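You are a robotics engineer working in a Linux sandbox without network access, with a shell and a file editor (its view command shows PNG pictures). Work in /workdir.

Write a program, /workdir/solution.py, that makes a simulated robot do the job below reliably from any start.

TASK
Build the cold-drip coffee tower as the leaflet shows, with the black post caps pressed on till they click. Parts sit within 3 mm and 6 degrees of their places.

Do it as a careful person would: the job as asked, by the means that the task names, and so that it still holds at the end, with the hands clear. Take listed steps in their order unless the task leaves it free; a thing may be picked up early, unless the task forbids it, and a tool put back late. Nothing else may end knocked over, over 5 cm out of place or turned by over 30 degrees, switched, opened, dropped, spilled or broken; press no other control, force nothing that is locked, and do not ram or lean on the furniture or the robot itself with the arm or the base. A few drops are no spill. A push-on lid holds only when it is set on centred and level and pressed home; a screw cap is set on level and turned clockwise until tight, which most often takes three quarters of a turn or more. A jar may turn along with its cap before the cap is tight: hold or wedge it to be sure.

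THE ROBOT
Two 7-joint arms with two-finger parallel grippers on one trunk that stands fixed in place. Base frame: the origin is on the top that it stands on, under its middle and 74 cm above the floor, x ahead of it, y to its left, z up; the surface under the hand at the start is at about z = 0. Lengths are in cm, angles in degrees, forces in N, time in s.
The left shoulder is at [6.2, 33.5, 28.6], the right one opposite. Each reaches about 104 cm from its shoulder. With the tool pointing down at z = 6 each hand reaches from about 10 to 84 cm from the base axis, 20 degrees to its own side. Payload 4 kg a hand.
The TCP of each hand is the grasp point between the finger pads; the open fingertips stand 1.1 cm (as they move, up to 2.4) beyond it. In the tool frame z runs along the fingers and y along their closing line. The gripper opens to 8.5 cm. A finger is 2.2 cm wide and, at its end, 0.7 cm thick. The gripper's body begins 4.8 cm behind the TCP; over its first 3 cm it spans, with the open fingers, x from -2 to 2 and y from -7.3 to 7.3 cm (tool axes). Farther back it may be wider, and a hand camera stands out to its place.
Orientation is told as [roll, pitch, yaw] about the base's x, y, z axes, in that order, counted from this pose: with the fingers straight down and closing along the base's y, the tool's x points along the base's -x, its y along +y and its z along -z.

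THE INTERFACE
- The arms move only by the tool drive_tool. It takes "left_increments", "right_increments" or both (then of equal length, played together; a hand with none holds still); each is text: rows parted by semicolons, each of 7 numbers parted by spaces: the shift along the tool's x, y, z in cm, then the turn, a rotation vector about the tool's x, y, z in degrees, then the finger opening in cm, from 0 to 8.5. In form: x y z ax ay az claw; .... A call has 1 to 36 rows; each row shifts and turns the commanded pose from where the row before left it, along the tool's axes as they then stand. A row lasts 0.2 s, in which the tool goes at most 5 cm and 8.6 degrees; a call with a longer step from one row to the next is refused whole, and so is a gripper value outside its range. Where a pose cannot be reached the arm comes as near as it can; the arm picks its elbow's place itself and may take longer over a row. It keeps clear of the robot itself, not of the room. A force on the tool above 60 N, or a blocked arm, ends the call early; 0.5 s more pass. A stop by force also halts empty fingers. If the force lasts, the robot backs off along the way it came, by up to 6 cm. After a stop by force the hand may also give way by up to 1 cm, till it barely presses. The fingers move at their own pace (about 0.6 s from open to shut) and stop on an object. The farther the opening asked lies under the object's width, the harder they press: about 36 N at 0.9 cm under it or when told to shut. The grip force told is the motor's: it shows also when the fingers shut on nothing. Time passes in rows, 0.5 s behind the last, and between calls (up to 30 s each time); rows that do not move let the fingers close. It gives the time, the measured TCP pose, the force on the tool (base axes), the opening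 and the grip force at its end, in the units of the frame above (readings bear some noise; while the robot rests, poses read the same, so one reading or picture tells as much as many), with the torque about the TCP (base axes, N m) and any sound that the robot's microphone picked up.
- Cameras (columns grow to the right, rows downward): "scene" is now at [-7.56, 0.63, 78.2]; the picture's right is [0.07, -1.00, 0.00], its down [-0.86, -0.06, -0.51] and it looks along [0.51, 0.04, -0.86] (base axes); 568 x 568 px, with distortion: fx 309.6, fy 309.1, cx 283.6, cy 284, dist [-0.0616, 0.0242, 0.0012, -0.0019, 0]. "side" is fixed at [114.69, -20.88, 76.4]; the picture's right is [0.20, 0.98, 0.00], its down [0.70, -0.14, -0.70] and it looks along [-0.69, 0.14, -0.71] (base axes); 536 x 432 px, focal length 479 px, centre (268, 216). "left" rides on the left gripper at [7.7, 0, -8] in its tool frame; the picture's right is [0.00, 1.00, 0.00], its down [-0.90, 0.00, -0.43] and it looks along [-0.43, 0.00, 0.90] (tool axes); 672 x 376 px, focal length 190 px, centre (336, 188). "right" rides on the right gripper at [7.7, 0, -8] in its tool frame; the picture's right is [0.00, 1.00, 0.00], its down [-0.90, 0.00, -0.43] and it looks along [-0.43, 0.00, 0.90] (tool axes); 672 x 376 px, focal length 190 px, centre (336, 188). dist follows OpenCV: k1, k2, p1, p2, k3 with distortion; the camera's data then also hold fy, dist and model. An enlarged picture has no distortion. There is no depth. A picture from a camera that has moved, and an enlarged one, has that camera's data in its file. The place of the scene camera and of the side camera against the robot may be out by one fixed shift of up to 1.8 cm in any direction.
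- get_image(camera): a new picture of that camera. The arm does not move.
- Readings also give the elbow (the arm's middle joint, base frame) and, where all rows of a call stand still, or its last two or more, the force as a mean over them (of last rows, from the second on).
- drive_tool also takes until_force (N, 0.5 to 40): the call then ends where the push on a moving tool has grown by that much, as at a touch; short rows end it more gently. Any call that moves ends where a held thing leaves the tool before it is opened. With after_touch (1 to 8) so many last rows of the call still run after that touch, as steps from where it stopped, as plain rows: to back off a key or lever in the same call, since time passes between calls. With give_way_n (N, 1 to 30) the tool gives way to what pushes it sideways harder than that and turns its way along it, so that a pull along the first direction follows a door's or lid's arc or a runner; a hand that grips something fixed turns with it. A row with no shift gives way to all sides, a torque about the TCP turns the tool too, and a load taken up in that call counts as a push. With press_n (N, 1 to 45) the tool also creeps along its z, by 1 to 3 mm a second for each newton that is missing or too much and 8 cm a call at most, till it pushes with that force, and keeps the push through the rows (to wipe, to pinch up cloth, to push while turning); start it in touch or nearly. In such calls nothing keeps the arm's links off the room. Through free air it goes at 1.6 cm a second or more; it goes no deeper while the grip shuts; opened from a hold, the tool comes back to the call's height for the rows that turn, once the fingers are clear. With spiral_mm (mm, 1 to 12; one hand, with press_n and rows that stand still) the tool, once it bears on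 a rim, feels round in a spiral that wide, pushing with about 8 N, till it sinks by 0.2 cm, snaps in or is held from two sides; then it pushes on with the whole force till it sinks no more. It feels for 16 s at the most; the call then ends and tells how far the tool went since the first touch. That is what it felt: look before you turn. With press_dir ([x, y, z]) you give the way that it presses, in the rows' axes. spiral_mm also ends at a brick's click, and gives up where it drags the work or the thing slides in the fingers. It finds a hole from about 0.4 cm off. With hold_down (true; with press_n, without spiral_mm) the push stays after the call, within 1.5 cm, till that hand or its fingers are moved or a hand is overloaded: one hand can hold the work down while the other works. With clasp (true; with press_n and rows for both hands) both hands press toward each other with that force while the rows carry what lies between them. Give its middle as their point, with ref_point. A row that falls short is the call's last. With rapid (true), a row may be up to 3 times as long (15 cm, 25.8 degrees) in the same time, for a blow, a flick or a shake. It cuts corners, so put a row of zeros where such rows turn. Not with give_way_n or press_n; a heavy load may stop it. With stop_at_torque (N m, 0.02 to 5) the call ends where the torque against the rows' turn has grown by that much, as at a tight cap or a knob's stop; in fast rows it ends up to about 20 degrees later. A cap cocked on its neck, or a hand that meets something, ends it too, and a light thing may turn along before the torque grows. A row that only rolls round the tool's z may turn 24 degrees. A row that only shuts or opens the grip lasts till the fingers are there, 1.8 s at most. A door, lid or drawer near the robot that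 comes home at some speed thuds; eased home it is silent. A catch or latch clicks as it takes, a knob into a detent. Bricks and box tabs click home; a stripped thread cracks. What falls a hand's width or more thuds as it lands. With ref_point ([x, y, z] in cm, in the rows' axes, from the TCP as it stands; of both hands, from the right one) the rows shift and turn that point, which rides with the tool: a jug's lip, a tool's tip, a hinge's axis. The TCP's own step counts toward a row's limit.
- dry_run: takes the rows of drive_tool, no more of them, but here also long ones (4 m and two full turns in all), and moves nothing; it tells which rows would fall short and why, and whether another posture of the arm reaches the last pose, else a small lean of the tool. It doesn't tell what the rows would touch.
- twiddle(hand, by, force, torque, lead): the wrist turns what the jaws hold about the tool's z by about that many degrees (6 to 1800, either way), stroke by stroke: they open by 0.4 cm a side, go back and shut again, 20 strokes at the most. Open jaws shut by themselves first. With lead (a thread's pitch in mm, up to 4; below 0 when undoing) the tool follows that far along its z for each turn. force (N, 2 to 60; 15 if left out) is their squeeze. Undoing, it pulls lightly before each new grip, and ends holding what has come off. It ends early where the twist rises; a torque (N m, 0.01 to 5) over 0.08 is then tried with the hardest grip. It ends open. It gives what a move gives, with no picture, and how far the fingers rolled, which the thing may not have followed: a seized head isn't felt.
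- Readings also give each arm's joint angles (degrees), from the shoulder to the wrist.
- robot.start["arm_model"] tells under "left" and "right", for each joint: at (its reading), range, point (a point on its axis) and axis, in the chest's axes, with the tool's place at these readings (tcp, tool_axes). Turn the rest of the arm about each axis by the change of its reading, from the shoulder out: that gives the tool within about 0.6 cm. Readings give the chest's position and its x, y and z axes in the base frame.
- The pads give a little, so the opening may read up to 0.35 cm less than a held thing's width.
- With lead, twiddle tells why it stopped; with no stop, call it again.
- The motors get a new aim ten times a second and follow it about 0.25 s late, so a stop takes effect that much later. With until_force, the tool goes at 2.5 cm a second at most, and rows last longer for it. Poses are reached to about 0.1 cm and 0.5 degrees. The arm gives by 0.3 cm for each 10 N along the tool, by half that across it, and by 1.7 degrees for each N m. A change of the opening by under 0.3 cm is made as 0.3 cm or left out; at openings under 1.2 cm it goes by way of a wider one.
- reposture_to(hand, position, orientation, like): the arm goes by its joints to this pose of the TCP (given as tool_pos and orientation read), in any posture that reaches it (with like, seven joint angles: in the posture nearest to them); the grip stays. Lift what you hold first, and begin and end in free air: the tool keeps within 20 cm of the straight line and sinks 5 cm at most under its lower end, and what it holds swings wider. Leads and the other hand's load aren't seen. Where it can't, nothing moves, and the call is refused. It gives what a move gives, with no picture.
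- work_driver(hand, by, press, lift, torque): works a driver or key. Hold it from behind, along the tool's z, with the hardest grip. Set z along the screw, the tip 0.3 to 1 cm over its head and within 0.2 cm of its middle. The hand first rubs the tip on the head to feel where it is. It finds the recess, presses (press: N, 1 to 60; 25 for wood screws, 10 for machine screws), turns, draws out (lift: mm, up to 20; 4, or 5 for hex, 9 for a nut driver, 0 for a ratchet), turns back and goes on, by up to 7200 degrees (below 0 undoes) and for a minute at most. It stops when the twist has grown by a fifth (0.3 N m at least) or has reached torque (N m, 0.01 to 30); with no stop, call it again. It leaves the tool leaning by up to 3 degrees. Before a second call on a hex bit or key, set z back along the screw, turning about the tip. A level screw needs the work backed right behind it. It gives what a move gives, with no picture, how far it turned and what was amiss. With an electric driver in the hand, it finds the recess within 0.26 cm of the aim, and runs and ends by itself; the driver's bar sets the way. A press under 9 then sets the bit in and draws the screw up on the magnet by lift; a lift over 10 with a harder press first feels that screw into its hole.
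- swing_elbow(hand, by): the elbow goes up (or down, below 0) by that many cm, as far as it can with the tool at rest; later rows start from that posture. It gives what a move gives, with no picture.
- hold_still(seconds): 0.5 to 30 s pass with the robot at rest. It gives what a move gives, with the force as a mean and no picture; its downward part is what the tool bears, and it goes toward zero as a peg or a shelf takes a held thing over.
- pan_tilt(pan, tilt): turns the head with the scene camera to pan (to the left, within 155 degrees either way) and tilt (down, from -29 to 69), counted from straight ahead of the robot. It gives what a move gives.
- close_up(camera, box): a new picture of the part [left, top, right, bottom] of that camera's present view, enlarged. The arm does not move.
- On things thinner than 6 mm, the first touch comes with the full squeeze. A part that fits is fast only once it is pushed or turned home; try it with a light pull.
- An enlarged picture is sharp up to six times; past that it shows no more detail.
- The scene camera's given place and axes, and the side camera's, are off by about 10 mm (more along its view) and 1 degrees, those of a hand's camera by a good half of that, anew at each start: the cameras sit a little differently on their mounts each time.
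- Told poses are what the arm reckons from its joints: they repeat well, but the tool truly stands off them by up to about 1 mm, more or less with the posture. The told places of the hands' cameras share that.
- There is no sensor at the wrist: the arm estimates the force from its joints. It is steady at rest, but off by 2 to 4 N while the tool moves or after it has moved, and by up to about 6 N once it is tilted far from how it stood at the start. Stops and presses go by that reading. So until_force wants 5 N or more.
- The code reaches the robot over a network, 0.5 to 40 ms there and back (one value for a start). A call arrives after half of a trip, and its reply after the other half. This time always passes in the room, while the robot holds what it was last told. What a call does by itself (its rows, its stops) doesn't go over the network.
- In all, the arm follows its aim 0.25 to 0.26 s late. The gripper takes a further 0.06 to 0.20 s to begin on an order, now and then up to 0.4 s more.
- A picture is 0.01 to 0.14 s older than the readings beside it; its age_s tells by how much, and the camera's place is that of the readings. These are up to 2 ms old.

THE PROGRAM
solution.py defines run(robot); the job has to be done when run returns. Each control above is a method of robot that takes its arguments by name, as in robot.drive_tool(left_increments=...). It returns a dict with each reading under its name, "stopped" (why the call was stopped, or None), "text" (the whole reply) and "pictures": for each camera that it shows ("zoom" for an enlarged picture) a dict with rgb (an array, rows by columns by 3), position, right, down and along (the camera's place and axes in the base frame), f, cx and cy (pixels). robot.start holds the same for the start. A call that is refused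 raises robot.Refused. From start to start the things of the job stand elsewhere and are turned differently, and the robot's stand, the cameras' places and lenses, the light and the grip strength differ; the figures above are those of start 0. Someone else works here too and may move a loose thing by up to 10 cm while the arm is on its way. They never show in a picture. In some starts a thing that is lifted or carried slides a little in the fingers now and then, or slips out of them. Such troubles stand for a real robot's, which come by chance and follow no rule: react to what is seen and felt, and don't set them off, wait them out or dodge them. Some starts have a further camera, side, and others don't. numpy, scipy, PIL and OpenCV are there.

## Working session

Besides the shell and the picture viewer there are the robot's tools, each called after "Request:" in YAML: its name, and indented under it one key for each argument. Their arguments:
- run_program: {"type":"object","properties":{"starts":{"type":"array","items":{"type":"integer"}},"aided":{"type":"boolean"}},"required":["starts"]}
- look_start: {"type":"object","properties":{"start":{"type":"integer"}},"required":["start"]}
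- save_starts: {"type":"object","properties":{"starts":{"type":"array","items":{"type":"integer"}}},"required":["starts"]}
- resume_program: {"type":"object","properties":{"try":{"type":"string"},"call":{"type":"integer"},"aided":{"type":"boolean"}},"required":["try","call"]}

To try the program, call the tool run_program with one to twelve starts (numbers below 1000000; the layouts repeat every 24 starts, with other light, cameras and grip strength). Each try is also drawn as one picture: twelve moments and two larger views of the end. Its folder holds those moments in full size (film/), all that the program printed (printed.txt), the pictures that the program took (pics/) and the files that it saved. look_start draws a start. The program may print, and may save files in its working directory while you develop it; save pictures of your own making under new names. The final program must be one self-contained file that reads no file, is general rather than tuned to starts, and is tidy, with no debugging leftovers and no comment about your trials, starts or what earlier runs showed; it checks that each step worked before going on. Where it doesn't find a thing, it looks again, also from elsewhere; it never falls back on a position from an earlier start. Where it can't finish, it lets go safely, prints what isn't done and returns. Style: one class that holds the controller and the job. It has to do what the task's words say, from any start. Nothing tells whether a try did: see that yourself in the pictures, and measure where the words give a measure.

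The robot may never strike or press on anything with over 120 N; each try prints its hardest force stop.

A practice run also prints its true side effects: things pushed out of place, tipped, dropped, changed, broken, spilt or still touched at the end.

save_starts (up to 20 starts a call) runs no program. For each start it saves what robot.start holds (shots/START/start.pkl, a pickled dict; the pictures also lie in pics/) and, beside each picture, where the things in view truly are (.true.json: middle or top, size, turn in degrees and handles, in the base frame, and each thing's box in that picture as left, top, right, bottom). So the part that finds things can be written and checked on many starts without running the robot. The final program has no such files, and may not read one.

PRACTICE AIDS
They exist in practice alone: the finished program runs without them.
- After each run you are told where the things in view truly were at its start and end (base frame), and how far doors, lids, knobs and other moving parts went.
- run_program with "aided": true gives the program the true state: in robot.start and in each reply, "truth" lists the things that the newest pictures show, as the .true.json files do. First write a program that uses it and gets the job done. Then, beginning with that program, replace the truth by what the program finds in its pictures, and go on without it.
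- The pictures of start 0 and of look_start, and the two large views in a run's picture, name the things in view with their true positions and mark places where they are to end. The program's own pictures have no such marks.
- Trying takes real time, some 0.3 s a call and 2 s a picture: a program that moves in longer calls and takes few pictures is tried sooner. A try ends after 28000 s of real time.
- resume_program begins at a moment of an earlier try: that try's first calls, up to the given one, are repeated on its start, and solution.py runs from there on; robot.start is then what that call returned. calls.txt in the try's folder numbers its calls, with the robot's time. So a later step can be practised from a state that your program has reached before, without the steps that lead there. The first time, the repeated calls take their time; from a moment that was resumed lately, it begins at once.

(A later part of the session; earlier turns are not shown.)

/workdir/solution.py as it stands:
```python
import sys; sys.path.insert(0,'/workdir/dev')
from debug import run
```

```bash
cd /workdir; cat src/a_head.py src/b_geom.py src/c_shapes.py
```

```text
"""Build the cold-drip coffee tower that the leaflet shows.

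Every part is found by matching its edges in the hand cameras' pictures, which
are first calibrated on the tower's base. A part is measured again in the
fingers, lowered onto its seat by touch, and checked there before the next one.
Lengths are in cm, angles in degrees, forces in N; a pose is a 4 x 4 matrix.
"""
from collections import Counter
from types import SimpleNamespace as Record

import cv2
import numpy as np
from numpy.lib.stride_tricks import sliding_window_view
from scipy.spatial import Delaunay, cKDTree
from scipy.spatial.transform import Rotation


# ------------------------------------------------------------------ geometry

X, Y, Z = np.eye(3)
FINGERS_DOWN = np.diag([-1.0, 1.0, -1.0])


def unit(v):
    v = np.asarray(v, float)
    return v / np.maximum(np.linalg.norm(v, axis=-1, keepdims=True), 1e-9)


def turn(vector):
    """Rotation matrix of a rotation vector in degrees."""
    return cv2.Rodrigues(np.radians(np.asarray(vector, float)))[0]


def turn_of(rotation):
    """Rotation vector in degrees of a rotation matrix."""
    return Rotation.from_matrix(rotation).as_rotvec(degrees=True)


def angle_between(a, b):
    return np.degrees(np.arccos(np.clip(unit(a) @ unit(b), -1, 1)))


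def turn_onto(a, b):
    """The shortest rotation that takes direction a to direction b."""
    axis = np.cross(a, b)
    return turn(unit(axis if np.any(axis) else np.cross(a, X + 2 * Y)) * angle_between(a, b))


def bearing(v):
    return np.degrees(np.arctan2(v[1], v[0]))


def heading(degrees):
    return turn(Z * degrees) @ X


def wrap(degrees):
    return (degrees + 180) % 360 - 180


def frame(position=(0, 0, 0), rotation=np.eye(3)):
    pose = np.eye(4)
    pose[:3, :3], pose[:3, 3] = rotation, position
    return pose


def shifted(pose, shift):
    return frame(pose[:3, 3] + shift, pose[:3, :3])


def place(pose, points):
    return np.asarray(points, float) @ pose[:3, :3].T + pose[:3, 3]


def inverse(pose):
    return frame(-pose[:3, :3].T @ pose[:3, 3], pose[:3, :3].T)


def is_small(motion, shift, angle):
    return np.linalg.norm(motion[:3, 3]) < shift and np.linalg.norm(turn_of(motion[:3, :3])) < angle


def among(thing, things):
    return any(thing is other for other in things)


def grid(*axes):
    return np.stack(np.meshgrid(*axes, indexing="ij"), -1).reshape(-1, len(axes))


def span(half, step):
    return np.arange(-np.floor(half / step), np.floor(half / step) + 1) * step


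def arc(radius, height, centre=(0, 0), start=0, sweep=360, gap=0.35):
    """Points on a level circle, each with its tangent."""
    count = max(int(np.radians(sweep) * radius / gap), int(sweep / 24), 2)
    a = np.radians(start + sweep * (np.arange(count) + 0.5) / count)
    cos, sin = np.cos(a), np.sin(a)
    return np.c_[centre[0] + radius * cos, centre[1] + radius * sin, height + 0 * a, -sin, cos, 0 * a]


def line(start, end, gap=0.35):
    """Points on a straight edge, each with its tangent."""
    start, way = np.asarray(start, float), np.subtract(end, start)
    count = max(1, round(np.linalg.norm(way) / gap))
    points = start + ((np.arange(count) + 0.5) / count)[:, None] * way
    return np.c_[points, np.tile(unit(way), (count, 1))]


def repeated(edges, times):
    """Edges repeated evenly round the z axis."""
    edges = np.vstack(edges)
    return np.vstack([(edges.reshape(-1, 3) @ turn(Z * 360 * k / times).T).reshape(-1, 6)
                      for k in range(times)])


# ------------------------------------------------------------ the kit's parts
#
# A shape holds a part's edges for matching, its skin for keeping clear of it,
# its tint (log red/green, log blue/green) and its grip: the point between the
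# pads, the width there, how far the fingertips may go past that point, and the
# room that the open fingers leave on each side.

SECTION_CELL = 0.02
POST_CIRCLE = 6.6
POST_PLACES = [POST_CIRCLE * heading(a) for a in (0, 120, 240)]
SHELF_NOTCH = 3.55
PAD_HALF_WIDTH = 1.1
TRAY_TOP, BASE_TOP = 1.2, 2.2
SEATED = 0.3


def turned(name, tint, outer, inner=(), bands=(), glass=False, grip=None, gap=0.35):
    """A part of revolution from its (radius, height) profile, foot first.

    inner goes on from the top down into a hollow, and bands are circles where
    only the colour changes. grip is (height, width, bite).
    """
    profile = np.array([(0, 0), *outer, *inner], float)
    profile = np.vstack([profile, (0, profile[-1, 1])])
    ways = unit(np.diff(profile, axis=0))
    normals = np.c_[ways[:, 1], -ways[:, 0]]
    rings, faces, creased = [], [], []
    corners = [(*profile[k + 1], normals[k], normals[k + 1]) for k in range(len(ways) - 1)]
    for radius, height, below, above in corners + [(*band, (1, 0), (1, 0)) for band in bands]:
        ring = arc(radius, height, gap=gap)
        outward = unit(ring[:, :3] * (1, 1, 0))
        rings.append(ring)
        faces.append(np.stack([n[0] * outward + n[1] * Z for n in (below, above)], 1))
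        creased += [(radius, height) in bands or angle_between(below, above) > 42] * len(ring)
    sides = [(line((*profile[k], 0), (*profile[k + 1], 0), gap), normals[k]) for k in range(1, len(outer))]
    flanks = [(*point[:2], *normal) for points, normal in sides if normal[0] > 0.3 for point in points]
    section = np.zeros((800, 200), np.uint8)
    cv2.fillPoly(section, [np.round(profile / SECTION_CELL).astype(np.int32)], 1)
    radius, height = profile.max(0)
    stations = [*outer, *(point[:2] for points, _ in sides for point in points[1::2])]
    return Record(name=name, tint=tint, edges=np.vstack(rings), faces=np.vstack(faces),
                  creased=np.array(creased), flanks=np.array(flanks), glass=glass,
                  section=cv2.erode(section, np.ones((3, 3), np.uint8)),
                  skin=np.vstack([arc(r, h, gap=0.7)[:, :3] for r, h in stations]),
                  core=np.outer(np.linspace(0.2, 0.8, 9) * height, Z), radius=radius, height=height,
                  middle=Z * height / 2, folds=0, rises=(0, 0.6), templates={},
                  grip=Record(point=Z * grip[0], width=grip[1], bite=grip[2], room=1.0))


def board(name, tint, edges, face, core, folds=1, rises=(0,), grip=None):
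    """A part that is known by the edges on its one face; face is points all over it."""
    skin = np.vstack([face, edges[::2, :3]])
    return Record(name=name, tint=tint, edges=edges, flanks=None, core=np.array(core),
                  skin=np.vstack([skin, edges[::2, :3] * (1, 1, 0)]),
                  radius=np.hypot(*skin[:, :2].T).max(), height=skin[:, 2].max(),
                  middle=Z * skin[:, 2].max() / 2, folds=folds, rises=rises, templates={}, grip=grip)


def base_plate():
    rim = repeated([line((9, -7, 2.2), (9, 7, 2.2), 0.7), arc(2, 2.2, (7, 7), 0, 90, 0.7)], 4)
    holes = [arc(0.56, 2.2, centre, gap=0.12) for centre in POST_PLACES]
    return board("base", (0.3, -0.2), np.vstack([rim, arc(3.9, 2.6), arc(3.58, 2.6), *holes]),
                 face=grid(span(8, 1), span(8, 1), [2.2]), core=arc(5.2, 2.2, gap=3)[:, :3],
                 rises=(-1, 0, 1))


def shelf(name, tint, bore):
    """A three-lobed shelf, pinched between its bore and a notch."""
    lobe = [arc(1.35, 1, (POST_CIRCLE, 0), -90, 180), arc(0.57, 1, (POST_CIRCLE, 0))]
    lobe += [line(SHELF_NOTCH * heading(60 * side) + Z, (POST_CIRCLE, 1.35 * side, 1)) for side in (1, -1)]
    face = repeated([line((2.8, 1.8 * t, 1), (6, 0.8 * t, 1), 0.7) for t in (-1, -0.5, 0, 0.5, 1)], 3)[:, :3]
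    inner, outer = np.sqrt(bore ** 2 - PAD_HALF_WIDTH ** 2), SHELF_NOTCH + 0.2
    grip = Record(point=heading(60) * (inner + outer) / 2 + Z / 2, width=outer - inner, bite=0.3,
                  room=min(inner - 0.5, 0.9))
    return board(name, tint, np.vstack([repeated(lobe, 3), arc(bore, 1)]), face, face[::7], 3, (0, 0.8), grip)


def leaflet():
    """The leaflet on its easel: a ruled sheet that leans back by 30 degrees."""
    def spot(across, up):
        return np.array([-up / 2, across, 0.4 + up * np.sqrt(0.75)])

    edges = [line(spot(-21, up), spot(21, up), 1) for up in (0, 0.9, 9.3, 18, 29.7)]
    edges += [line(spot(across, 0), spot(across, 29.7), 0.5) for across in (-21, 21)]
    sheet = np.array([spot(across, up) for across, up in grid(span(21, 1.5), np.linspace(0, 29.7, 21))])
    return board("leaflet", (0.03, -0.07), np.vstack(edges), np.vstack([sheet, sheet[::2] * (1, 1, 0.5)]),
                 core=[spot(across, 9.8) for across in span(18, 3)])


def column(foot, radius, height):
    """Points all over an upright part of the robot itself."""
    return np.vstack([arc(radius, level, foot, gap=1.5)[:, :3] for level in np.arange(0, height, 1.5)])


LEAFLET = leaflet()
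BASE = base_plate()
CARAFE = turned(
    "carafe", (-0.04, -0.05),
    [(3.05, 0), (3.35, 0.35), (3.35, 2.85), (2.14, 5.97), (2.2, 5.97), (2.2, 7.3), (2.3, 7.82)],
    [(2.1, 7.82)], bands=[(2.2, 7.3), (3.12, 0.37)], glass=True, grip=(6.9, 4.6, 0.9))
WALNUT_POST = turned(
    "walnut post", (0.26, -0.13),
    [(0.35, 0), (0.5, 0.17), (0.5, 1.3), (1, 1.3), (1, 2.5), (0.87, 2.8), (1, 3.1), (1, 8.9),
     (0.87, 9.2), (1, 9.5), (1, 10.7), (0.5, 10.7), (0.5, 12.73), (0.35, 12.9)], grip=(8.2, 2, 0.9))
WALNUT_SHELF = shelf("walnut shelf", (0.32, -0.19), 2.15)
CUP = turned(
    "brewing cup", (-0.04, -0.03), [(1.82, 0), (2.05, 0.25), (2.05, 1.6), (2.71, 1.6), (2.71, 7.6)],
    [(2.41, 7.6), (2.41, 2.02), (1.7, 2.02), (1.7, 0.42)], bands=[(2.73, 6.8)], glass=True,
    grip=(6.2, 5.5, 1.2))
FILTER = turned(
    "steel filter", (0.01, -0.05),
    [(2.1, 0), (2.3, 0.15), (2.3, 0.45), (0.25, 0.45), (0.25, 6.05), (0.62, 6.05), (0.62, 7.1), (0.45, 7.25)],
    grip=(6.6, 1.25, 0.8))
BRASS_POST = turned(
    "brass post", (0.05, -0.33), [(1, 0), (1, 10.1), (0.5, 10.1), (0.5, 11.73), (0.35, 11.9)],
    grip=(7.6, 2, 0.9))
MAPLE_SHELF = shelf("maple shelf", (0.14, -0.28), 1.42)
CAP = turned(
    "post cap", (0.04, -0.05), [(0.9, 0), (0.9, 1.3), (0.82, 1.7), (0.6, 1.95), (0.2, 2.1)],
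    grip=(0.9, 1.8, 0.55), gap=0.17)
DRIPPER = turned(
    "brass dripper", (0.17, -0.44),
    [(0.2, 0), (0.42, 0.8), (1.15, 1.1), (1.35, 1.4), (1.35, 2.44), (2, 2.44), (2, 3.95)],
    [(1.25, 3.95), (1.25, 2.68)], grip=(3.3, 4, 0.6))
FUNNEL = turned(
    "water funnel", (-0.24, 0.12), [(0.95, 0), (1.2, 0.2), (1.2, 1.2), (1.98, 1.2), (2.91, 2.45), (2.91, 8.7)],
    [(2.63, 8.7), (2.63, 2.55), (0.9, 1.45), (0.9, 0)], grip=(7, 5.85, 1.2))
LID = turned(
    "funnel lid", (0.34, -0.21),
    [(2.35, 0), (2.56, 0.2), (2.56, 0.7), (3, 0.7), (3, 1.2), (2.7, 1.4), (0.7, 1.4), (0.87, 2.85), (0.7, 3.15)],
    bands=[(0.87, 2.85)], grip=(2.5, 1.75, 0.8))


def leaflet_steps(base):
    """The leaflet's steps in their order.

    Each part's foot goes to a spot on the parts of earlier steps, and the last
    depth cm of its way there are inside its seat.
    """
    def step(shape, on, spot, depth):
        steps.append(Record(shape=shape, on=on, spot=spot, depth=depth, part=None))
        return steps[-1]

    steps, ground = [], Record(part=base)
    step(CARAFE, [ground], 2.2 * Z, 0.4)
    walnut = [step(WALNUT_POST, [ground], spot + 0.9 * Z, 1.3) for spot in POST_PLACES]
    lower = step(WALNUT_SHELF, walnut, 10.7 * Z, 2.2)
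    cup = step(CUP, [lower], -0.6 * Z, 1.6)
    step(FILTER, [cup], 2.02 * Z, 5.6)
    brass = [step(BRASS_POST, [lower], spot + Z, 1.2) for spot in POST_PLACES]
    upper = step(MAPLE_SHELF, brass, 10.1 * Z, 1.8)
    for spot in POST_PLACES:
        step(CAP, [upper], spot + Z, 0.8)
    dripper = step(DRIPPER, [upper], -1.44 * Z, 2.44)
    funnel = step(FUNNEL, [dripper], 2.75 * Z, 1.2)
    step(LID, [funnel], 8 * Z, 0.7)
    return steps


def seat_of(step):
    """Where a step's part belongs, going by the parts that bear it."""
    spots = np.array([place(under.part.pose, step.spot) for under in step.on])
    if len(spots) == 1:
        return frame(spots[0], step.on[0].part.pose[:3, :3] if step.shape is LID else np.eye(3))
    middle = spots.mean(0)
    way = sum(turn(Z * -120 * k) @ (spot - middle) for k, spot in enumerate(spots))
    return frame(middle, turn(Z * bearing(way)))


def finished_tower(base):
    """Every part in its ideal place, in the leaflet's order."""
    steps = leaflet_steps(base)
    for step in steps:
        step.part = Record(shape=step.shape, pose=seat_of(step))
    return [step.part for step in steps]


def is_home(step):
    """Whether a step's part sits in its place."""
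    miss = (step.part.pose - seat_of(step))[:3, 3]
    return np.linalg.norm(miss) < SEATED and angle_between(step.part.pose[:3, 2], Z) < 4
```

```bash
cd /workdir; cat src/f_planning.py src/e_search.py
```

```text
# ------------------------------------------------------------------- planning

UPPER_ARM, FOREARM, HAND_LENGTH = 42.08, 31.43, 30.95
WRIST = 4
CARRY_HEIGHT = 10
COST_LIMIT = 40
WANTED_ROOM = np.array([0.7, 1.0, 2.0, 2.0, 3.0, 3.0])


def posture(shoulder, tool):
    """The arm at a tool pose, elbow up: its margin to the joints' limits and its wrist's roll."""
    wrist = tool[:3, 3] - HAND_LENGTH * tool[:3, 2] - shoulder
    stretch = np.linalg.norm(wrist)
    if not 26 < stretch < 72.5:
        return -1, 0
    side = unit(np.cross(Z, wrist))
    rise = np.arccos((UPPER_ARM ** 2 + stretch ** 2 - FOREARM ** 2) / (2 * UPPER_ARM * stretch))
    elbow = UPPER_ARM * turn(-side * np.degrees(rise)) @ wrist / stretch
    bend = angle_between(wrist - elbow, tool[:3, 2])
    hinge = unit(np.cross(wrist - elbow, tool[:3, 2]))
    roll = bearing(-hinge @ tool[:3, [1, 0]])
    return min(115 - bend, bend - 12, 125 - angle_between(hinge, side), 168 - abs(roll),
               4 * (72.5 - stretch), 4 * (stretch - 26), 2 * (wrist[0] + 12)), roll


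def strain(shoulder, tool):
    """A cost that grows toward the arm's limits."""
    margin, roll = posture(shoulder, tool)
    return np.inf if margin < 0 else (max(20 - margin, 0) / 12) ** 2 + 0.3 * (roll / 120) ** 2


def clearances(tool, opening, obstacles, floor, load=None):
    """How far each of the hand's boxes, and its load, stays from the obstacles and the floor."""
    boxes = hand_boxes(opening)
    local = place(inverse(tool), obstacles)
    folded = np.c_[local[:, 0], np.abs(local[:, 1]), local[:, 2]]
    gaps = [np.maximum(low - folded, folded - high).clip(0) for low, high in boxes]
    gaps[WRIST][:, :2] = (np.hypot(*local[:, :2].T) - boxes[WRIST, 1, 0]).clip(0)[:, None] * (1, 0)
    gaps = [np.sqrt(np.einsum("nd,nd->n", gap, gap).min()) for gap in gaps]
    up = tool[2, :3] * (1, -np.sign(tool[2, 1]), 1)
    gaps = np.minimum(gaps, tool[2, 3] + (boxes * up).min(1).sum(1) - floor)
    if load is not None:
        near = local[np.all((local > load.min(0) - 5) & (local < load.max(0) + 5), 1)]
        gap = cKDTree(load).query(near)[0].min(initial=5)
        gaps = np.r_[gaps, min(gap, place(tool, load)[:, 2].min() - floor)]
    return gaps


def crowding(tool, opening, obstacles, floor):
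    """A cost that grows as the hand comes near things."""
    gaps = clearances(tool, opening, obstacles, floor)
    return np.inf if gaps.min() < 0.08 else 2 * ((1 - gaps / WANTED_ROOM).clip(0) ** 2).sum()


def grips(shape):
    """Ways to hold a part, the best first: a cost and the tool's pose in the part's frame."""
    grip, ways = shape.grip, []
    across = turn(Z * (bearing(grip.point) - 90)) @ FINGERS_DOWN
    pitches, flips, per_degree = (span(15, 5), (0, 180), 0.4) if shape.folds else (span(105, 15), (0,), 0.08)
    for pitch, flip, ease in grid(pitches, flips, (0, 0.3, 0.55, 0.8)):
        rotation = across @ turn(Y * pitch) @ turn(Z * flip)
        point = grip.point + rotation[:, 2] * (grip.bite - ease - tip_reach(grip.width))
        if ease <= grip.bite:
            ways.append((per_degree * abs(pitch) + 2.5 * ease, frame(point, rotation)))
    return sorted(ways, key=lambda way: way[0])


def spins(shape, pose):
    """The poses that look alike for a part; the first has its x axis along its slope."""
    if shape.flanks is None:
        return [pose @ frame(rotation=turn(Z * 120 * k)) for k in range(3)]
    return [pose @ frame(rotation=turn(Z * (bearing(pose[2, :2]) + 15 * k))) for k in range(24)]


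def wariness(tool, failures):
    """A cost for coming back to poses at which the hand has failed."""
    gaps = [inverse(failure) @ tool for failure in failures]
    return sum(6 * np.exp(-gap[:3, 3] @ gap[:3, 3] / 9 - 3 * (3 - np.trace(gap[:3, :3]))) for gap in gaps)


def open_width(shape):
    return min(shape.grip.width + 2 * shape.grip.room, 8.5)


def best_hold(hand, shape, pose, grip, obstacles, budget=COST_LIMIT):
    """The cheapest pose of the tool that has this grip on a part at a pose: its cost and the pose, or None."""
    floor = min(place(pose, shape.skin)[:, 2].min(), TRAY_TOP)
    tools = [spun @ grip for spun in spins(shape, pose)]
    costs = [(angle_between(tool[:3, 2], -Z) / 35) ** 2 + wariness(tool, hand.failures)
             + strain(hand.shoulder, tool) + strain(hand.shoulder, shifted(tool, 5 * Z)) for tool in tools]
    best = None
    for k in np.argsort(costs):
        if costs[k] < budget:
            cost = costs[k] + crowding(tools[k], open_width(shape), obstacles, floor)
            if cost < budget:
                budget, best = cost, tools[k]
    return budget, best


def plan_transfer(hand, part, seat, obstacles, budget=COST_LIMIT):
    """The best way to take a part so that it can be seated from the same grip, or None."""
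    plan = None
    for cost, grip in grips(part.shape):
        if cost >= budget:
            break
        take_cost, take = best_hold(hand, part.shape, part.pose, grip, obstacles, budget - cost)
        if take is not None:
            put_cost, put = best_hold(hand, part.shape, seat, grip, obstacles, budget - cost - take_cost)
            if put is not None:
                budget = cost + take_cost + put_cost
                plan = Record(hand=hand, part=part, cost=budget, take=take)
    return plan


def backed_off(tool, part):
    """The tool drawn back along its fingers till they are clear of the part between them."""
    nearest = place(inverse(tool) @ part.pose, part.shape.skin)[:, 2].min()
    return tool @ frame(Z * (nearest - tip_reach(part.shape.grip.width) - 1.5))


def aligned(shape, pose, like):
    """The pose of a part that looks like the given one and is turned most like another."""
    twist = bearing((inverse(pose) @ like)[:3, 0])
    return pose @ frame(rotation=turn(Z * (120 * round(twist / 120) if shape.folds else twist)))


def sweep(shoulder, start, goal, long_way):
    """Tool poses on an arc round the shoulder, turning the short or the long way round."""
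    ends = []
    for tool in (start, goal):
        tilt, out = turn_onto(-Z, tool[:3, 2]), tool[:3, 3] - shoulder
        ends.append(np.r_[bearing(out), np.hypot(*out[:2]), out[2], turn_of(tilt),
                          bearing(-tilt.T @ tool[:3, 0])])
    way = ends[1] - ends[0]
    way[6] = wrap(way[6]) - long_way * np.copysign(360, wrap(way[6]))
    count = int(max(np.linalg.norm(goal[:3, 3] - start[:3, 3]) / 3.3, np.abs(way[3:]).max() / 14)) + 1
    return [frame(shoulder + heading(at[0]) * at[1] + at[2] * Z, turn(at[3:6]) @ turn(Z * at[6]) @ FINGERS_DOWN)
            for at in ends[0] + np.linspace(0, 1, count + 1)[:, None] * way]


def plan_route(shoulder, start, goal, opening, obstacles, load):
    """Tool poses that lead up, across and down to the goal, or None."""
    def room(tool):
        return clearances(tool, opening, obstacles, floor, load).min()

    def lifted(tool, level):
        for rise in np.arange(max(level - tool[2, 3], 0), 0, -1.0):
            if posture(shoulder, shifted(tool, rise * Z))[0] > 2:
                return shifted(tool, rise * Z)
        return tool

    floor = CARRY_HEIGHT - 3 if np.linalg.norm((goal - start)[:2, 3]) > 20 else TRAY_TOP
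    best, best_room = None, 0.5
    for level in (0, *np.arange(min(start[2, 3], goal[2, 3]) + 3, 56, 3)):
        for long_way in (0, 1):
            poses = [lifted(tool, level) for tool in sweep(shoulder, start, goal, long_way)]
            margins, rolls = np.array([posture(shoulder, tool) for tool in poses]).T
            if margins[1:].min() >= 0 and np.abs(np.diff(rolls)).max() < 70:
                least = min(map(room, poses))
                if least > best_room + 0.2:
                    best, best_room = poses + [goal], least
                break
        if best_room > 2.5:
            break
    return best


# ------------------------------------------------------------------ searching

SEARCH_CELL = 0.35
SEARCH_TILE = 36
TEMPLATE_POINTS = 56
SPOT_RADIUS = 6


def direction_maps(view):
    """For each edge direction, how clearly such an edge runs near each pixel."""
    if view.directions is None:
        dx, dy = (cv2.Sobel(view.image, -1, *order, scale=1 / 8) for order in ((1, 0), (0, 1)))
        cos, sin = (cv2.GaussianBlur(m.sum(2), (0, 0), 1) for m in (dx * dx - dy * dy, 2 * dx * dy))
        energy = np.hypot(cos, sin) + 1e-6
        contrast = np.maximum(np.sqrt(energy) - 1.5 * view.grain, 0)
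        strength = contrast / (contrast + view.grain + 1)
        size = 2 * round(0.1 * view.f / view.distance) + 1
        maps = []
        for a in np.arange(DIRECTIONS) * 2 * np.pi / DIRECTIONS:
            agreement = np.maximum(-(cos * float(np.cos(a)) + sin * float(np.sin(a))) / energy, 0)
            spread = cv2.dilate(strength * agreement ** 3, np.ones((size, size), np.uint8))
            maps.append(cv2.GaussianBlur(spread, (0, 0), size / 2))
        maps = np.dstack(maps)
        maps = 128 + 127 * (maps - maps.mean(2, keepdims=True))
        view.directions = [maps[..., k:k + 4].astype(np.uint8) for k in range(0, DIRECTIONS, 4)]
    return view.directions


def edge_volume(view, corner, cells):
    """The direction maps as they fall on a block of cells: direction, z, y, x."""
    lens = np.array([[view.f, 0, view.centre[0]], [0, view.f, view.centre[1]], [0, 0, 1]]) @ view.axes
    layers = [[cv2.warpPerspective(
        maps, lens @ np.c_[X * SEARCH_CELL, Y * SEARCH_CELL, corner + k * SEARCH_CELL * Z - view.eye],
        tuple(cells[:2]), flags=cv2.WARP_INVERSE_MAP, borderValue=(128,) * 4)
        for k in range(cells[2])] for maps in direction_maps(view)]
    return np.ascontiguousarray(np.concatenate(layers, 3).transpose(3, 0, 1, 2))


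def template(shape, slant):
    """A fixed number of the edges that show from a slant of so many degrees off the axis."""
    if slant not in shape.templates:
        edges = outline(shape, shape.middle + 40 * turn(Y * slant) @ Z)
        shape.templates[slant] = edges[np.linspace(0, len(edges) - 1, TEMPLATE_POINTS).astype(int)]
    return shape.templates[slant]


def posed_templates(shape, stances, centre, view):
    """Points about the part's middle and their picture directions, for each stance."""
    rotations = stances[:, :3, :3]
    middles = centre + (stances[:, :3, 3] + rotations @ shape.middle) * Z
    sights = unit(np.einsum("sij,si->sj", rotations, view.eye - middles))
    if shape.flanks is not None:
        facing = Rotation.from_rotvec(np.arctan2(sights[:, 1], sights[:, 0])[:, None] * Z)
        rotations = rotations @ facing.as_matrix()
    edges = np.array([template(shape, 5 * round(a / 5)) for a in np.degrees(np.arccos(sights[:, 2]))])
    points = middles[:, None] + (edges[..., :3] - shape.middle) @ rotations.transpose(0, 2, 1)
    along = project(view, points + 0.01 * edges[..., 3:] @ rotations.transpose(0, 2, 1)) - project(view, points)
    directions = np.round(np.arctan2(along[..., 1], along[..., 0]) / np.pi * DIRECTIONS).astype(int)
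    return points, directions % DIRECTIONS


def search(shape, stances, views, low, high, count):
    """The likeliest poses of a part whose middle lies between two corners."""
    tile = min(SEARCH_TILE, int(np.max(np.subtract(high, low)) / SEARCH_CELL) + 1)
    tiles = np.ceil(np.subtract(high, low) / SEARCH_CELL / tile).astype(int)
    margin = int(np.linalg.norm(shape.skin - shape.middle, axis=1).max() / SEARCH_CELL) + 2
    heights = np.array([place(stance, shape.skin)[:, 2] for stance in stances])
    corner = np.r_[np.subtract(low, margin * SEARCH_CELL), heights.min() - SEARCH_CELL]
    cells = np.r_[tiles * tile + 2 * margin, int(np.ptp(heights) / SEARCH_CELL) + 3]
    scores = np.zeros((len(stances), *(tiles[::-1] * tile)), np.int32)
    for view in views:
        windows = sliding_window_view(edge_volume(view, corner, cells), (tile, tile), (2, 3))
        for x, y in grid(*(np.arange(n) * tile for n in tiles)):
            centre = np.r_[low + (np.array([x, y]) + tile // 2) * SEARCH_CELL, 0]
            points, directions = posed_templates(shape, stances, centre, view)
            if ((points - view.eye) @ view.axes[2]).min() < 2:
                continue
            i, j, k = np.round((points - corner) / SEARCH_CELL).astype(int).transpose(2, 0, 1)
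            block = windows[directions, k.clip(0, cells[2] - 1), j - tile // 2, i - tile // 2]
            scores[:, y:y + tile, x:x + tile] += block.sum(1, dtype=np.uint16) - np.int32(128 * TEMPLATE_POINTS)
    best = scores.max(0).astype(np.float32)
    peaks = np.argwhere(best == cv2.dilate(best, np.ones((5, 5), np.uint8)))
    ranked = []
    for y, x in peaks[np.argsort(-best[tuple(peaks.T)])[:12 * count]]:
        stance = stances[scores[:, y, x].argmax()]
        middle = low + np.array([x, y]) * SEARCH_CELL
        pose = shifted(stance, np.r_[middle - place(stance, shape.middle)[:2], 0])
        ranked.append((best[y, x] * (0.3 + tint_match(shape, pose, views)), pose))
    return [pose for _, pose in sorted(ranked, key=lambda entry: -entry[0])[:count]]


def sunk(shape, pose):
    """Whether a part at this pose would be partly inside the table."""
    return place(pose, shape.skin)[:, 2].min() < -0.45


def tint_match(shape, pose, views):
    """How well the colour at this pose suits the part, from 0 to 1."""
    tints, core = [], place(pose, shape.core)
    for view in views:
        pixels = project(view, core)
        shown = inside(view, pixels) & ~hidden(view, core)
        if shown.sum() > 2:
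            red, green, blue = np.median(sample(view.image, pixels[None, shown])[0], 0) + 4
            tints.append(np.log([red / green, blue / green]))
    miss = np.linalg.norm(np.median(tints, 0) - shape.tint) if tints else 0
    return np.exp(-0.5 * (max(miss - 0.1, 0) / 0.2) ** 2)


def likeness(shape, pose, views):
    """How well the pictures bear out this part at this pose, by its edges and its tint."""
    return support(shape, pose, views) * (0.3 + 0.7 * tint_match(shape, pose, views))


def find(shape, stances, views, low, high, count):
    """Candidates for a part between two corners, the best first."""
    poses = [fit(shape, pose, views, (0.5, 0.5, 0.5, 6, 6, 6), 0.45)
             for pose in search(shape, stances, views, np.asarray(low), high, count)]
    found = [Record(shape=shape, pose=pose, score=likeness(shape, pose, views), handy=False) for pose in poses]
    return sorted(found, key=lambda part: -part.score)


def same_thing(part, other):
    """Whether a candidate is just the edges of a part that is known already."""
    gaps = cKDTree(place(other.pose, other.shape.skin)).query(place(part.pose, part.shape.edges[:, :3]))[0]
    apart = np.linalg.norm(place(part.pose, part.shape.middle) - place(other.pose, other.shape.middle))
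    return np.mean(gaps < 0.5) > 0.45 or apart < 1.5


def resting(shape, rotation, floor):
    return frame(Z * (floor - (shape.skin @ rotation[2]).min()), rotation)


def stable_tilts(shape):
    """The tilts at which a turned part lies still on a flat top."""
    tilts = np.arange(35, 152)
    rise = np.array([place(resting(shape, turn(X * tilt), 0), shape.middle)[2] for tilt in tilts])
    return [tilts[k] for k in range(1, len(rise) - 1) if rise[k] == rise[max(k - 8, 0):k + 8].min()]


def upright_stances(shape, floors):
    """The ways in which a part may stand on floors of these heights, or in a holder there."""
    yaws = np.arange(0, 360 / shape.folds, 35 / shape.radius) if shape.folds else [0]
    return np.array([resting(shape, turn(Z * yaw), floor + rise)
                     for floor in floors for rise in shape.rises for yaw in yaws])


def tipped_stances(shape, floors):
    """The ways in which a part may lie on these floors, or lean on an edge."""
    tilts = (12,) if shape.folds else {90, *stable_tilts(shape), *[14, 27] * bool(shape.radius > 1.5)}
    stances = []
    for tilt in tilts:
        count = int(np.sin(np.radians(tilt)) * max(5 * np.hypot(shape.height / 2, shape.radius), 16)) + 1
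        stances += [resting(shape, turn(heading(360 * k / count) * tilt) @ stance[:3, :3], floor)
                    for k in range(count) for floor in (floors[:1] if tilt < 30 else floors)
                    for stance in upright_stances(shape, [0])[::len(shape.rises)]]
    return np.array(stances)


def find_anyhow(shape, floors, views, low, high, count):
    """Candidates for a part that stands or, less likely, lies between two corners."""
    tipped = find(shape, tipped_stances(shape, floors), views, low, high, count)
    return find(shape, upright_stances(shape, floors), views, low, high, count) + tipped


def clutter(view, spot):
    """How much of an edge shows round a spot on the table, from 0 to 1."""
    points = spot + np.vstack([arc(r, TRAY_TOP / 2, gap=0.5)[:, :3] for r in np.arange(0.5, SPOT_RADIUS, 0.5)])
    pixels = project(view, points)
    if not inside(view, pixels).all() or hidden(view, points).any():
        return 1
    strength = np.hstack([sample(maps, pixels[None])[0] for maps in direction_maps(view)]).max(1)
    return np.mean(strength > 128 + 30)


def bare_spots(views, landmarks):
    """Spots on the table, between things that stand on it, where the pictures show nothing."""
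    spots = grid(np.arange(15, 70, 3.0), span(55, 3), [0])
    spots = spots[Delaunay(np.array(landmarks)[:, :2]).find_simplex(spots[:, :2]) >= 0]
    return [spot for spot in spots if any(clutter(view, spot) < 0.01 for view in views)]


def rests_at(part, spot):
    """Poses in which a part could be left at a spot, as it stands or lies now."""
    shape, tilt = part.shape, angle_between(part.pose[:3, 2], Z)
    tilt = 0 if tilt < 40 else min(stable_tilts(shape), key=lambda stable: abs(stable - tilt))
    stances = [resting(shape, turn(Z * yaw) @ turn(X * tilt), TRAY_TOP) for yaw in range(0, 360, 45 if tilt else 360)]
    return [shifted(stance, (spot - place(stance, shape.middle)) * (1, 1, 0)) for stance in stances]
```

```bash
cd /workdir; cat src/d_vision.py
```

```text
# -------------------------------------------------------------- edge matching

DIRECTIONS = 8
RAY_STEPS = np.r_[0.08, 0.14, 0.22, np.arange(0.35, 3, 0.2), np.arange(3, 12, 0.4)]


def tip_reach(opening):
    """How far the fingertips stand beyond the TCP at this opening."""
    return np.sqrt(5.7 ** 2 - (opening / 2 - 0.5) ** 2) - 3.25


def hand_boxes(opening):
    """Boxes round one half of the hand (y > 0): fingertip, finger, knuckle, palm, wrist, camera."""
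    half, tip = opening / 2, tip_reach(opening)
    return np.array([[(-PAD_HALF_WIDTH, half, tip - 0.6), (PAD_HALF_WIDTH, half + 0.9, tip)],
                     [(-PAD_HALF_WIDTH, half, tip - 4.2), (PAD_HALF_WIDTH, half + 1.5, tip - 0.6)],
                     [(-2, half, -7.8), (2, half + 3.1, tip - 4.2)],
                     [(-2, 0, -7.8), (2, 4.5, -4.8)],
                     [(-4.8, 0, -36), (4.8, 4.8, -7.8)],
                     [(2, 0, -13), (11, 7, -6)]])


def hidden(view, points):
    """Which points are behind the camera, the hand or what the hand holds."""
    to_tool = inverse(view.tool)
    eye = place(to_tool, view.eye)
    way = place(to_tool, points) - eye
    boxes = hand_boxes(view.opening)[:4] + [[-0.1], [0.1]]
    boxes = np.vstack([boxes, boxes * (1, -1, 1)])
    hits = (boxes[:, :, None] - eye) / np.where(np.abs(way) < 1e-6, 1e-6, way)
    enter, leave = hits.min(1).max(2), hits.max(1).min(2)
    covered = ((enter < leave) & (enter < 1) & (leave > 0)).any(0)
    if view.load is not None:
        covered |= cKDTree(unit(view.load - eye)).query(unit(way))[0] < 0.03
    return covered | ((points - view.eye) @ view.axes[2] < 2)


def outline(shape, eye):
    """Points and tangents of the edges that show from an eye in the part's own frame."""
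    if shape.flanks is None:
        return shape.edges
    facing = np.einsum("nkd,nd->nk", shape.faces, eye - shape.edges[:, :3]) > 0
    edges = [shape.edges[shape.creased | (facing[:, 0] != facing[:, 1])]]
    radius, height, out, up = shape.flanks.T
    cos = (radius - up / out * (eye[2] - height)) / max(np.hypot(*eye[:2]), 1e-3)
    for side in (1, -1):
        a = np.arctan2(eye[1], eye[0]) + side * np.arccos(np.clip(cos, -1, 1))
        edges.append(np.c_[radius * np.cos(a), radius * np.sin(a), height,
                           -up * np.cos(a), -up * np.sin(a), out][np.abs(cos) < 0.97])
    edges = np.vstack(edges)
    return edges if shape.glass else edges[~behind_solid(shape, edges[:, :3], eye)]


def behind_solid(shape, points, eye):
    """Which of its own points a turned part hides from the eye."""
    rays = points[:, None] + unit(eye - points)[:, None] * RAY_STEPS[:, None]
    rows = np.round(rays[..., 2] / SECTION_CELL).astype(int).clip(-1, 799)
    columns = np.round(np.hypot(rays[..., 0], rays[..., 1]) / SECTION_CELL).astype(int)
    return shape.section[rows, columns.clip(1, 199)].any(1)


def visible_edges(shape, pose, view):
    """Points and tangents, in the base frame, of the edges a view should show."""
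    edges = outline(shape, place(inverse(pose), view.eye))
    points, tangents = place(pose, edges[:, :3]), edges[:, 3:] @ pose[:3, :3].T
    shown = ~hidden(view, points) & inside(view, project(view, points))
    return points[shown], tangents[shown]


def share_shown(part, view):
    return (len(visible_edges(part.shape, part.pose, view)[0])
            / len(outline(part.shape, place(inverse(part.pose), view.eye))))


def project(view, points):
    local = (points - view.eye) @ view.axes.T
    return view.centre + view.f * local[..., :2] / local[..., 2:]


def inside(view, pixels):
    return np.all((pixels > 2) & (pixels < view.size - 3), -1)


def sample(image, pixels):
    pixels = pixels.astype(np.float32)
    return cv2.remap(image, pixels[..., 0], pixels[..., 1], cv2.INTER_LINEAR,
                     borderMode=cv2.BORDER_REPLICATE)


def probe_edges(shape, pose, view, reach):
    """The picture's edges along short scans across each expected edge."""
    points, tangents = visible_edges(shape, pose, view)
    if len(points) < 8:
        return None
    pixels = project(view, points)
    along = unit(project(view, points + 0.01 * tangents) - pixels)
    across = along[:, ::-1] * (1, -1)
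    depth = (points - view.eye) @ view.axes[2]
    scale = view.f / np.median(depth)
    steps = span(np.clip(reach * scale, 3, 70) + 2, 1.0)
    scans = pixels[:, None] + steps[:, None] * across[:, None]
    before, on, after = (sample(view.image, scans + k * along[:, None]) for k in (-2, 0, 2))
    mean = (before + on + after) / 3
    slope = np.linalg.norm(mean[:, 2:] - mean[:, :-2], axis=2) / 2
    askew = np.linalg.norm(after - before, axis=2)[:, 2:-2] / 4
    left, mid, right = slope[:, :-2], slope[:, 1:-1], slope[:, 2:]
    contrast = np.maximum(mid - 1.5 * askew - view.grain, 0) * ((mid > left) & (mid >= right))
    offsets = steps[2:-2] + np.clip((left - right) / np.minimum(left - 2 * mid + right, -1e-6) / 2, -1, 1)
    lean = ((pixels - view.centre) * across).sum(1) / view.f
    gain = np.c_[across, -lean] @ view.axes * (view.f / depth)[:, None]
    return Record(points=points, gain=gain, offsets=offsets, scale=scale,
                  strength=contrast / (contrast + view.grain + 0.5))


def support(shape, pose, views):
    """The share of a part's expected edges that the pictures show at this pose."""
    shares, counts = [], []
    for view in views:
        probe = probe_edges(shape, pose, view, 0.15)
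        if probe:
            near = np.exp(-0.5 * (probe.offsets / max(1.0, 0.05 * probe.scale)) ** 2)
            shares.append((probe.strength * near).max(1).sum())
            counts.append(len(probe.points))
    return sum(shares) / (sum(counts) + 10)


def fit(shape, pose, views, doubt, reach, axes=np.eye(3), calibrate=False):
    """Refine a pose against the edges in the views.

    doubt holds the prior spread of the shifts and turns along the given axes,
    and reach is how far off an edge may lie at first. With calibrate, the
    mount of the views' camera is refined too, and the views are corrected.
    """
    doubt = np.r_[doubt[:3], np.radians(doubt[3:])]
    if calibrate:
        doubt = np.r_[doubt, [0.8] * 3, np.radians([1.0] * 3)]
    total = np.zeros(len(doubt))
    for reach in np.geomspace(reach, 0.1, 3 + int(np.log2(max(reach / 0.1, 1)) * 1.5)):
        pivot = place(pose, shape.middle)
        probes = []
        for view in views:
            probe = probe_edges(shape, pose, view, reach)
            if probe:
                columns = [probe.gain @ axes, np.cross(probe.points - pivot, probe.gain) @ axes]
                if calibrate:
                    columns += [-probe.gain @ view.axes.T,
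                                -np.cross(probe.points - view.eye, probe.gain) @ view.axes.T]
                probe.slopes = np.hstack(columns)
                probes.append(probe)
        step = np.zeros(len(doubt))
        for narrowing in (0.6, 0.5, 0.4, 0.3):
            matrix, pull = np.diag(doubt ** -2.0), -total / doubt ** 2
            for probe in probes:
                width = max(1.0, narrowing * reach * probe.scale)
                miss = probe.offsets - (probe.slopes @ step)[:, None]
                votes = probe.strength * np.exp(-0.5 * (miss / width) ** 2)
                weight = 0.3 / width ** 2 / (votes.sum(1) + 0.2)
                matrix += probe.slopes.T @ (probe.slopes * (weight * votes.sum(1))[:, None])
                pull += probe.slopes.T @ (weight * (votes * probe.offsets).sum(1))
            step = np.linalg.solve(matrix, pull)
        total += step
        rotation = turn(np.degrees(axes @ step[3:6])) @ pose[:3, :3]
        pose = frame(pivot + axes @ step[:3] - rotation @ shape.middle, rotation)
        for view in views if calibrate else ():
            view.eye = view.eye + step[6:9] @ view.axes
            view.axes = turn(np.degrees(step[9:])).T @ view.axes
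    return pose


def make_view(camera, f, centre, size, tool, opening, load=None):
    """A camera at a pose, on a hand that may hold a load (its skin in the tool's frame)."""
    return Record(eye=camera[:3, 3], axes=camera[:3, :3].T, f=f, centre=np.subtract(centre, 0.5),
                  size=np.array(size), tool=tool, opening=opening, load=load)


def with_picture(view, rgb, distance):
    """The view with its picture of things about that far away."""
    image = cv2.GaussianBlur(rgb.astype(np.float32), (0, 0), 0.9)
    slope = np.linalg.norm(image[::3, 2:] - image[::3, :-2], axis=2) / 2
    return Record(**vars(view), image=image, grain=np.percentile(slope, 35), distance=distance, directions=None)
```

```bash
cd /workdir; cat > dev/strip.py <<'EOF'
import glob,re,sys
src=''.join(open(f).read() for f in sorted(glob.glob('/workdir/src/?_*.py')))
out=[l for l in src.split('\n') if not re.match(r'\s*self\.(log|log_reply|log_held|log_candidates|keep|checkpoint)\(',l) and not l.endswith('# dbg')]
open(sys.argv[1] if len(sys.argv)>1 else '/workdir/solution.py','w').write('\n'.join(out))
print(len(out),'lines')
EOF
cat > dev/stub.sh <<'EOF'
printf "import sys; sys.path.insert(0,'/workdir/dev')\nfrom debug import run\n" > /workdir/solution.py
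EOF
grep -n "touch at\|pressed to\|relaxed\|check\|hand, t" runs/016_start21/log.txt | cut -c1-170 | head -100
```

```text
25:carafe, left hand, t 90.4 [-11.6, 10.9, 6.1, 80.7, -1.1, 88.4, 1.2]
34:   touch at [-0.04  0.01  0.16] [-1.4, -0.2, 2.5] lean 1
35:   pressed to [ 0.06 -0.06  0.12] [-3.1, 1.9, 13.6]
36:   relaxed [ 0.09 -0.08  0.11] [-2.9, 1.5, 12.7]
37:   check 0.72 [ 0.04 -0.05  0.14] tilt 0.1 nominal [ 0.04 -0.05  0.14]
39:walnut post, right hand, t 157.0 [1.3, 11.1, 22.5, 81.4, -4.3, 88.3, 4.7]
48:   touch at [ 0.01 -0.03  0.11] [0.3, -0.4, 2.4] lean 0
49:   pressed to [ 0.04 -0.02  0.11] [-1.7, -2.8, 14.7]
50:   relaxed [ 0.04 -0.01  0.11] [-1.8, -2.7, 14.5]
51:   check 0.81 [-0.01 -0.01  0.09] tilt 0.1 nominal [-0.01 -0.01  0.09]
53:walnut post, right hand, t 205.0 [40.3, 11.1, -5.3, 115.5, 1.3, 53.1, -9.5]
62:   touch at [-0.04 -0.01  0.15] [0.9, -0.6, 0.5] lean 0
63:   pressed to [-0.01  0.    0.15] [-2.6, -3.0, 15.9]
64:   relaxed [-0.    0.    0.15] [-2.4, -3.1, 15.7]
65:   check 0.81 [-0.    0.02  0.13] tilt 0.1 nominal [-0.    0.02  0.13]
67:walnut post, right hand, t 249.7 [41.8, 18.9, 6.3, 104.5, -2.8, 56.7, -35.1]
76:   touch at [0.01 0.02 0.08] [0.2, -0.6, 0.3] lean 1
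77:   pressed to [0.18 0.14 0.09] [-1.6, -3.0, 14.6]
78:   relaxed [0.19 0.14 0.09] [-1.5, -3.0, 14.4]
79:   check 0.77 [0.01 0.03 0.15] tilt 0.1 nominal [0.01 0.03 0.15]
81:walnut shelf, right hand, t 291.1 [37.4, 24.9, -3.4, 95.5, 1.1, 59.7, -0.1]
92:   touch at [0.07 0.05 0.05] [0.1, -2.0, 0.9] lean 1
93:   pressed to [0.14 0.11 0.05] [-1.3, -3.5, 14.2]
94:   relaxed [0.14 0.11 0.05] [-1.3, -3.5, 14.3]
95:   check 0.70 [0.08 0.05 0.01] tilt 0.1 nominal [0.08 0.08 0.16]
97:brewing cup, left hand, t 328.5 [-11.7, 11.0, 5.8, 80.8, -1.1, 88.4, 1.4]
106:   touch at [-0.06 -0.09 -0.05] [-0.8, -0.6, 8.1] lean 1
107:   pressed to [-0.03 -0.11 -0.05] [-0.9, -0.4, 14.2]
108:   relaxed [-0.03 -0.12 -0.05] [-0.8, -0.3, 14.2]
109:   check 0.64 [-0.14 -0.03 -0.07] tilt 0.1 nominal [-0.1  -0.1   0.11]
111:steel filter, right hand, t 369.8 [-1.9, 11.3, 18.5, 80.7, -3.6, 88.9, 4.2]
120:   touch at [ 0.05 -0.03 -0.01] [-0.4, -2.4, 0.8] lean 16
121:   pressed to [ 0.11  0.02 -0.04] [-0.7, -4.0, 14.4]
122:   relaxed [ 0.12  0.03 -0.04] [-0.7, -3.8, 14.4]
123:   check 0.66 [0.14 0.01 0.02] tilt 0.5 nominal [0.11 0.01 0.15]
125:brass post, right hand, t 416.9 [35.9, 27.2, -3.8, 81.3, 4.1, 87.0, 5.7]
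134:   touch at [0.12 0.02 0.08] [-0.2, -1.3, 7.5] lean 0
135:   pressed to [0.24 0.11 0.07] [0.0, -1.6, 14.6]
136:   relaxed [0.24 0.11 0.07] [-0.1, -1.5, 14.6]
137:   check 0.79 [ 0.07  0.04 -0.  ] tilt 0.2 nominal [9.94 5.96 0.14]
139:brass post, right hand, t 460.2 [41.2, 19.5, -0.9, 82.8, 0.0, 77.6, -8.6]
148:   touch at [ 0.04 -0.03  0.04] [0.5, -1.3, 0.5] lean 0
149:   pressed to [0.15 0.06 0.01] [-1.6, -2.2, 14.3]
150:   relaxed [0.15 0.06 0.01] [-1.7, -2.0, 14.3]
151:   check 0.85 [ 0.01 -0.01 -0.09] tilt 0.1 nominal [-9.91  5.62  0.11]
153:brass post, right hand, t 501.5 [43.0, 4.2, -2.1, 101.7, 0.0, 73.6, -9.6]
162:   touch at [ 0.    0.03 -0.05] [-1.0, -1.2, 7.1] lean 0
163:   pressed to [ 0.08  0.07 -0.06] [-1.4, -2.2, 15.0]
164:   relaxed [ 0.08  0.07 -0.06] [-1.4, -2.4, 14.9]
165:   check 0.83 [-0.03 -0.02 -0.09] tilt 0.1 nominal [  0.28 -11.41   0.11]
167:maple shelf, right hand, t 536.4 [34.7, 10.8, 4.9, 94.6, -0.7, 74.8, -1.4]
178:   touch at [ 0.04  0.05 -0.06] [-0.7, -2.2, 7.2] lean 1
179:   pressed to [ 0.09  0.08 -0.08] [-2.2, -2.8, 15.1]
180:   relaxed [ 0.09  0.08 -0.08] [-2.0, -2.9, 15.1]
181:   check 0.74 [ 0.09  0.04 -0.08] tilt 0.2 nominal [0.18 0.1  0.06]
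183:post cap, right hand, t 571.6 [29.5, 25.0, 4.4, 76.0, -1.0, 79.6, 5.7]
192:   touch at [0.04 0.04 0.06] [0.5, -1.5, 0.6] lean 0
194:   pressed to [ 0.17  0.14 -0.1 ] [0.0, -1.3, 14.8]
195:   relaxed [ 0.17  0.14 -0.1 ] [0.0, -1.3, 14.9]
196:   check 0.80 [-0.05 -0.02  0.07] tilt 0.5 nominal [9.89 5.96 0.08]
198:post cap, right hand, t 614.2 [36.5, 19.2, -3.5, 81.2, 1.1, 79.1, 7.0]
207:   touch at [0.01 0.03 0.09] [0.3, -0.5, 2.8] lean 1
209:   pressed to [ 0.12  0.13 -0.04] [0.5, -1.8, 14.6]
210:   relaxed [ 0.12  0.13 -0.04] [0.3, -1.7, 14.5]
211:   check 0.80 [-0.02  0.01  0.03] tilt 0.8 nominal [-9.87  5.69  0.1 ]
213:post cap, right hand, t 650.6 [39.8, 4.8, -4.5, 99.0, 0.2, 76.7, -5.1]
223:   touch at [0.08 0.05 0.03] [-1.6, -0.3, -1.7] lean 0
224:   pressed to [0.23 0.09 0.01] [-1.3, -1.4, 14.5]
225:   relaxed [0.23 0.09 0.01] [-1.2, -1.5, 14.7]
226:   check 0.78 [-0.02  0.01 -0.01] tilt 0.6 nominal [  0.3  -11.34   0.01]
228:brass dripper, left hand, t 684.5 [-12.6, 10.9, 4.6, 80.6, -0.9, 88.2, 1.4]
237:   touch at [ 0.07 -0.07 -0.01] [-1.7, -0.2, 8.3] lean 0
238:   pressed to [ 0.07 -0.09 -0.02] [-1.2, 0.3, 14.2]
239:   relaxed [ 0.07 -0.09 -0.02] [-1.1, 0.3, 14.2]
240:   check 0.83 [ 0.03 -0.04 -0.02] tilt 0.2 nominal [ 0.11 -0.08  0.02]
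242:water funnel, left hand, t 728.1 [31.2, 17.8, -18.4, 85.2, 5.8, 77.7, -13.0]
251:   touch at [ 0.02 -0.11 -0.01] [0.2, -0.8, 1.6] lean 1
252:   pressed to [ 0.04 -0.16 -0.01] [-0.9, 1.2, 13.1]
253:   relaxed [ 0.06 -0.17 -0.01] [-1.0, 1.1, 13.0]
254:   check 0.85 [ 0.03 -0.11 -0.01] tilt 0.1 nominal [ 0.14 -0.18 -0.02]
256:funnel lid, left hand, t 767.4 [32.9, 17.1, -16.7, 65.6, 4.4, 97.8, -10.0]
265:   touch at [ 0.02 -0.06 -0.05] [-0.9, 0.2, 8.6] lean 16
266:   pressed to [ 0.03 -0.08 -0.06] [-1.4, -0.5, 13.9]
267:   relaxed [ 0.04 -0.07 -0.06] [-1.3, -0.5, 13.9]
268:   check 0.84 [ 0.05 -0.01 -0.03] tilt 0.2 nominal [ 0.18 -0.19 -0.05]
```

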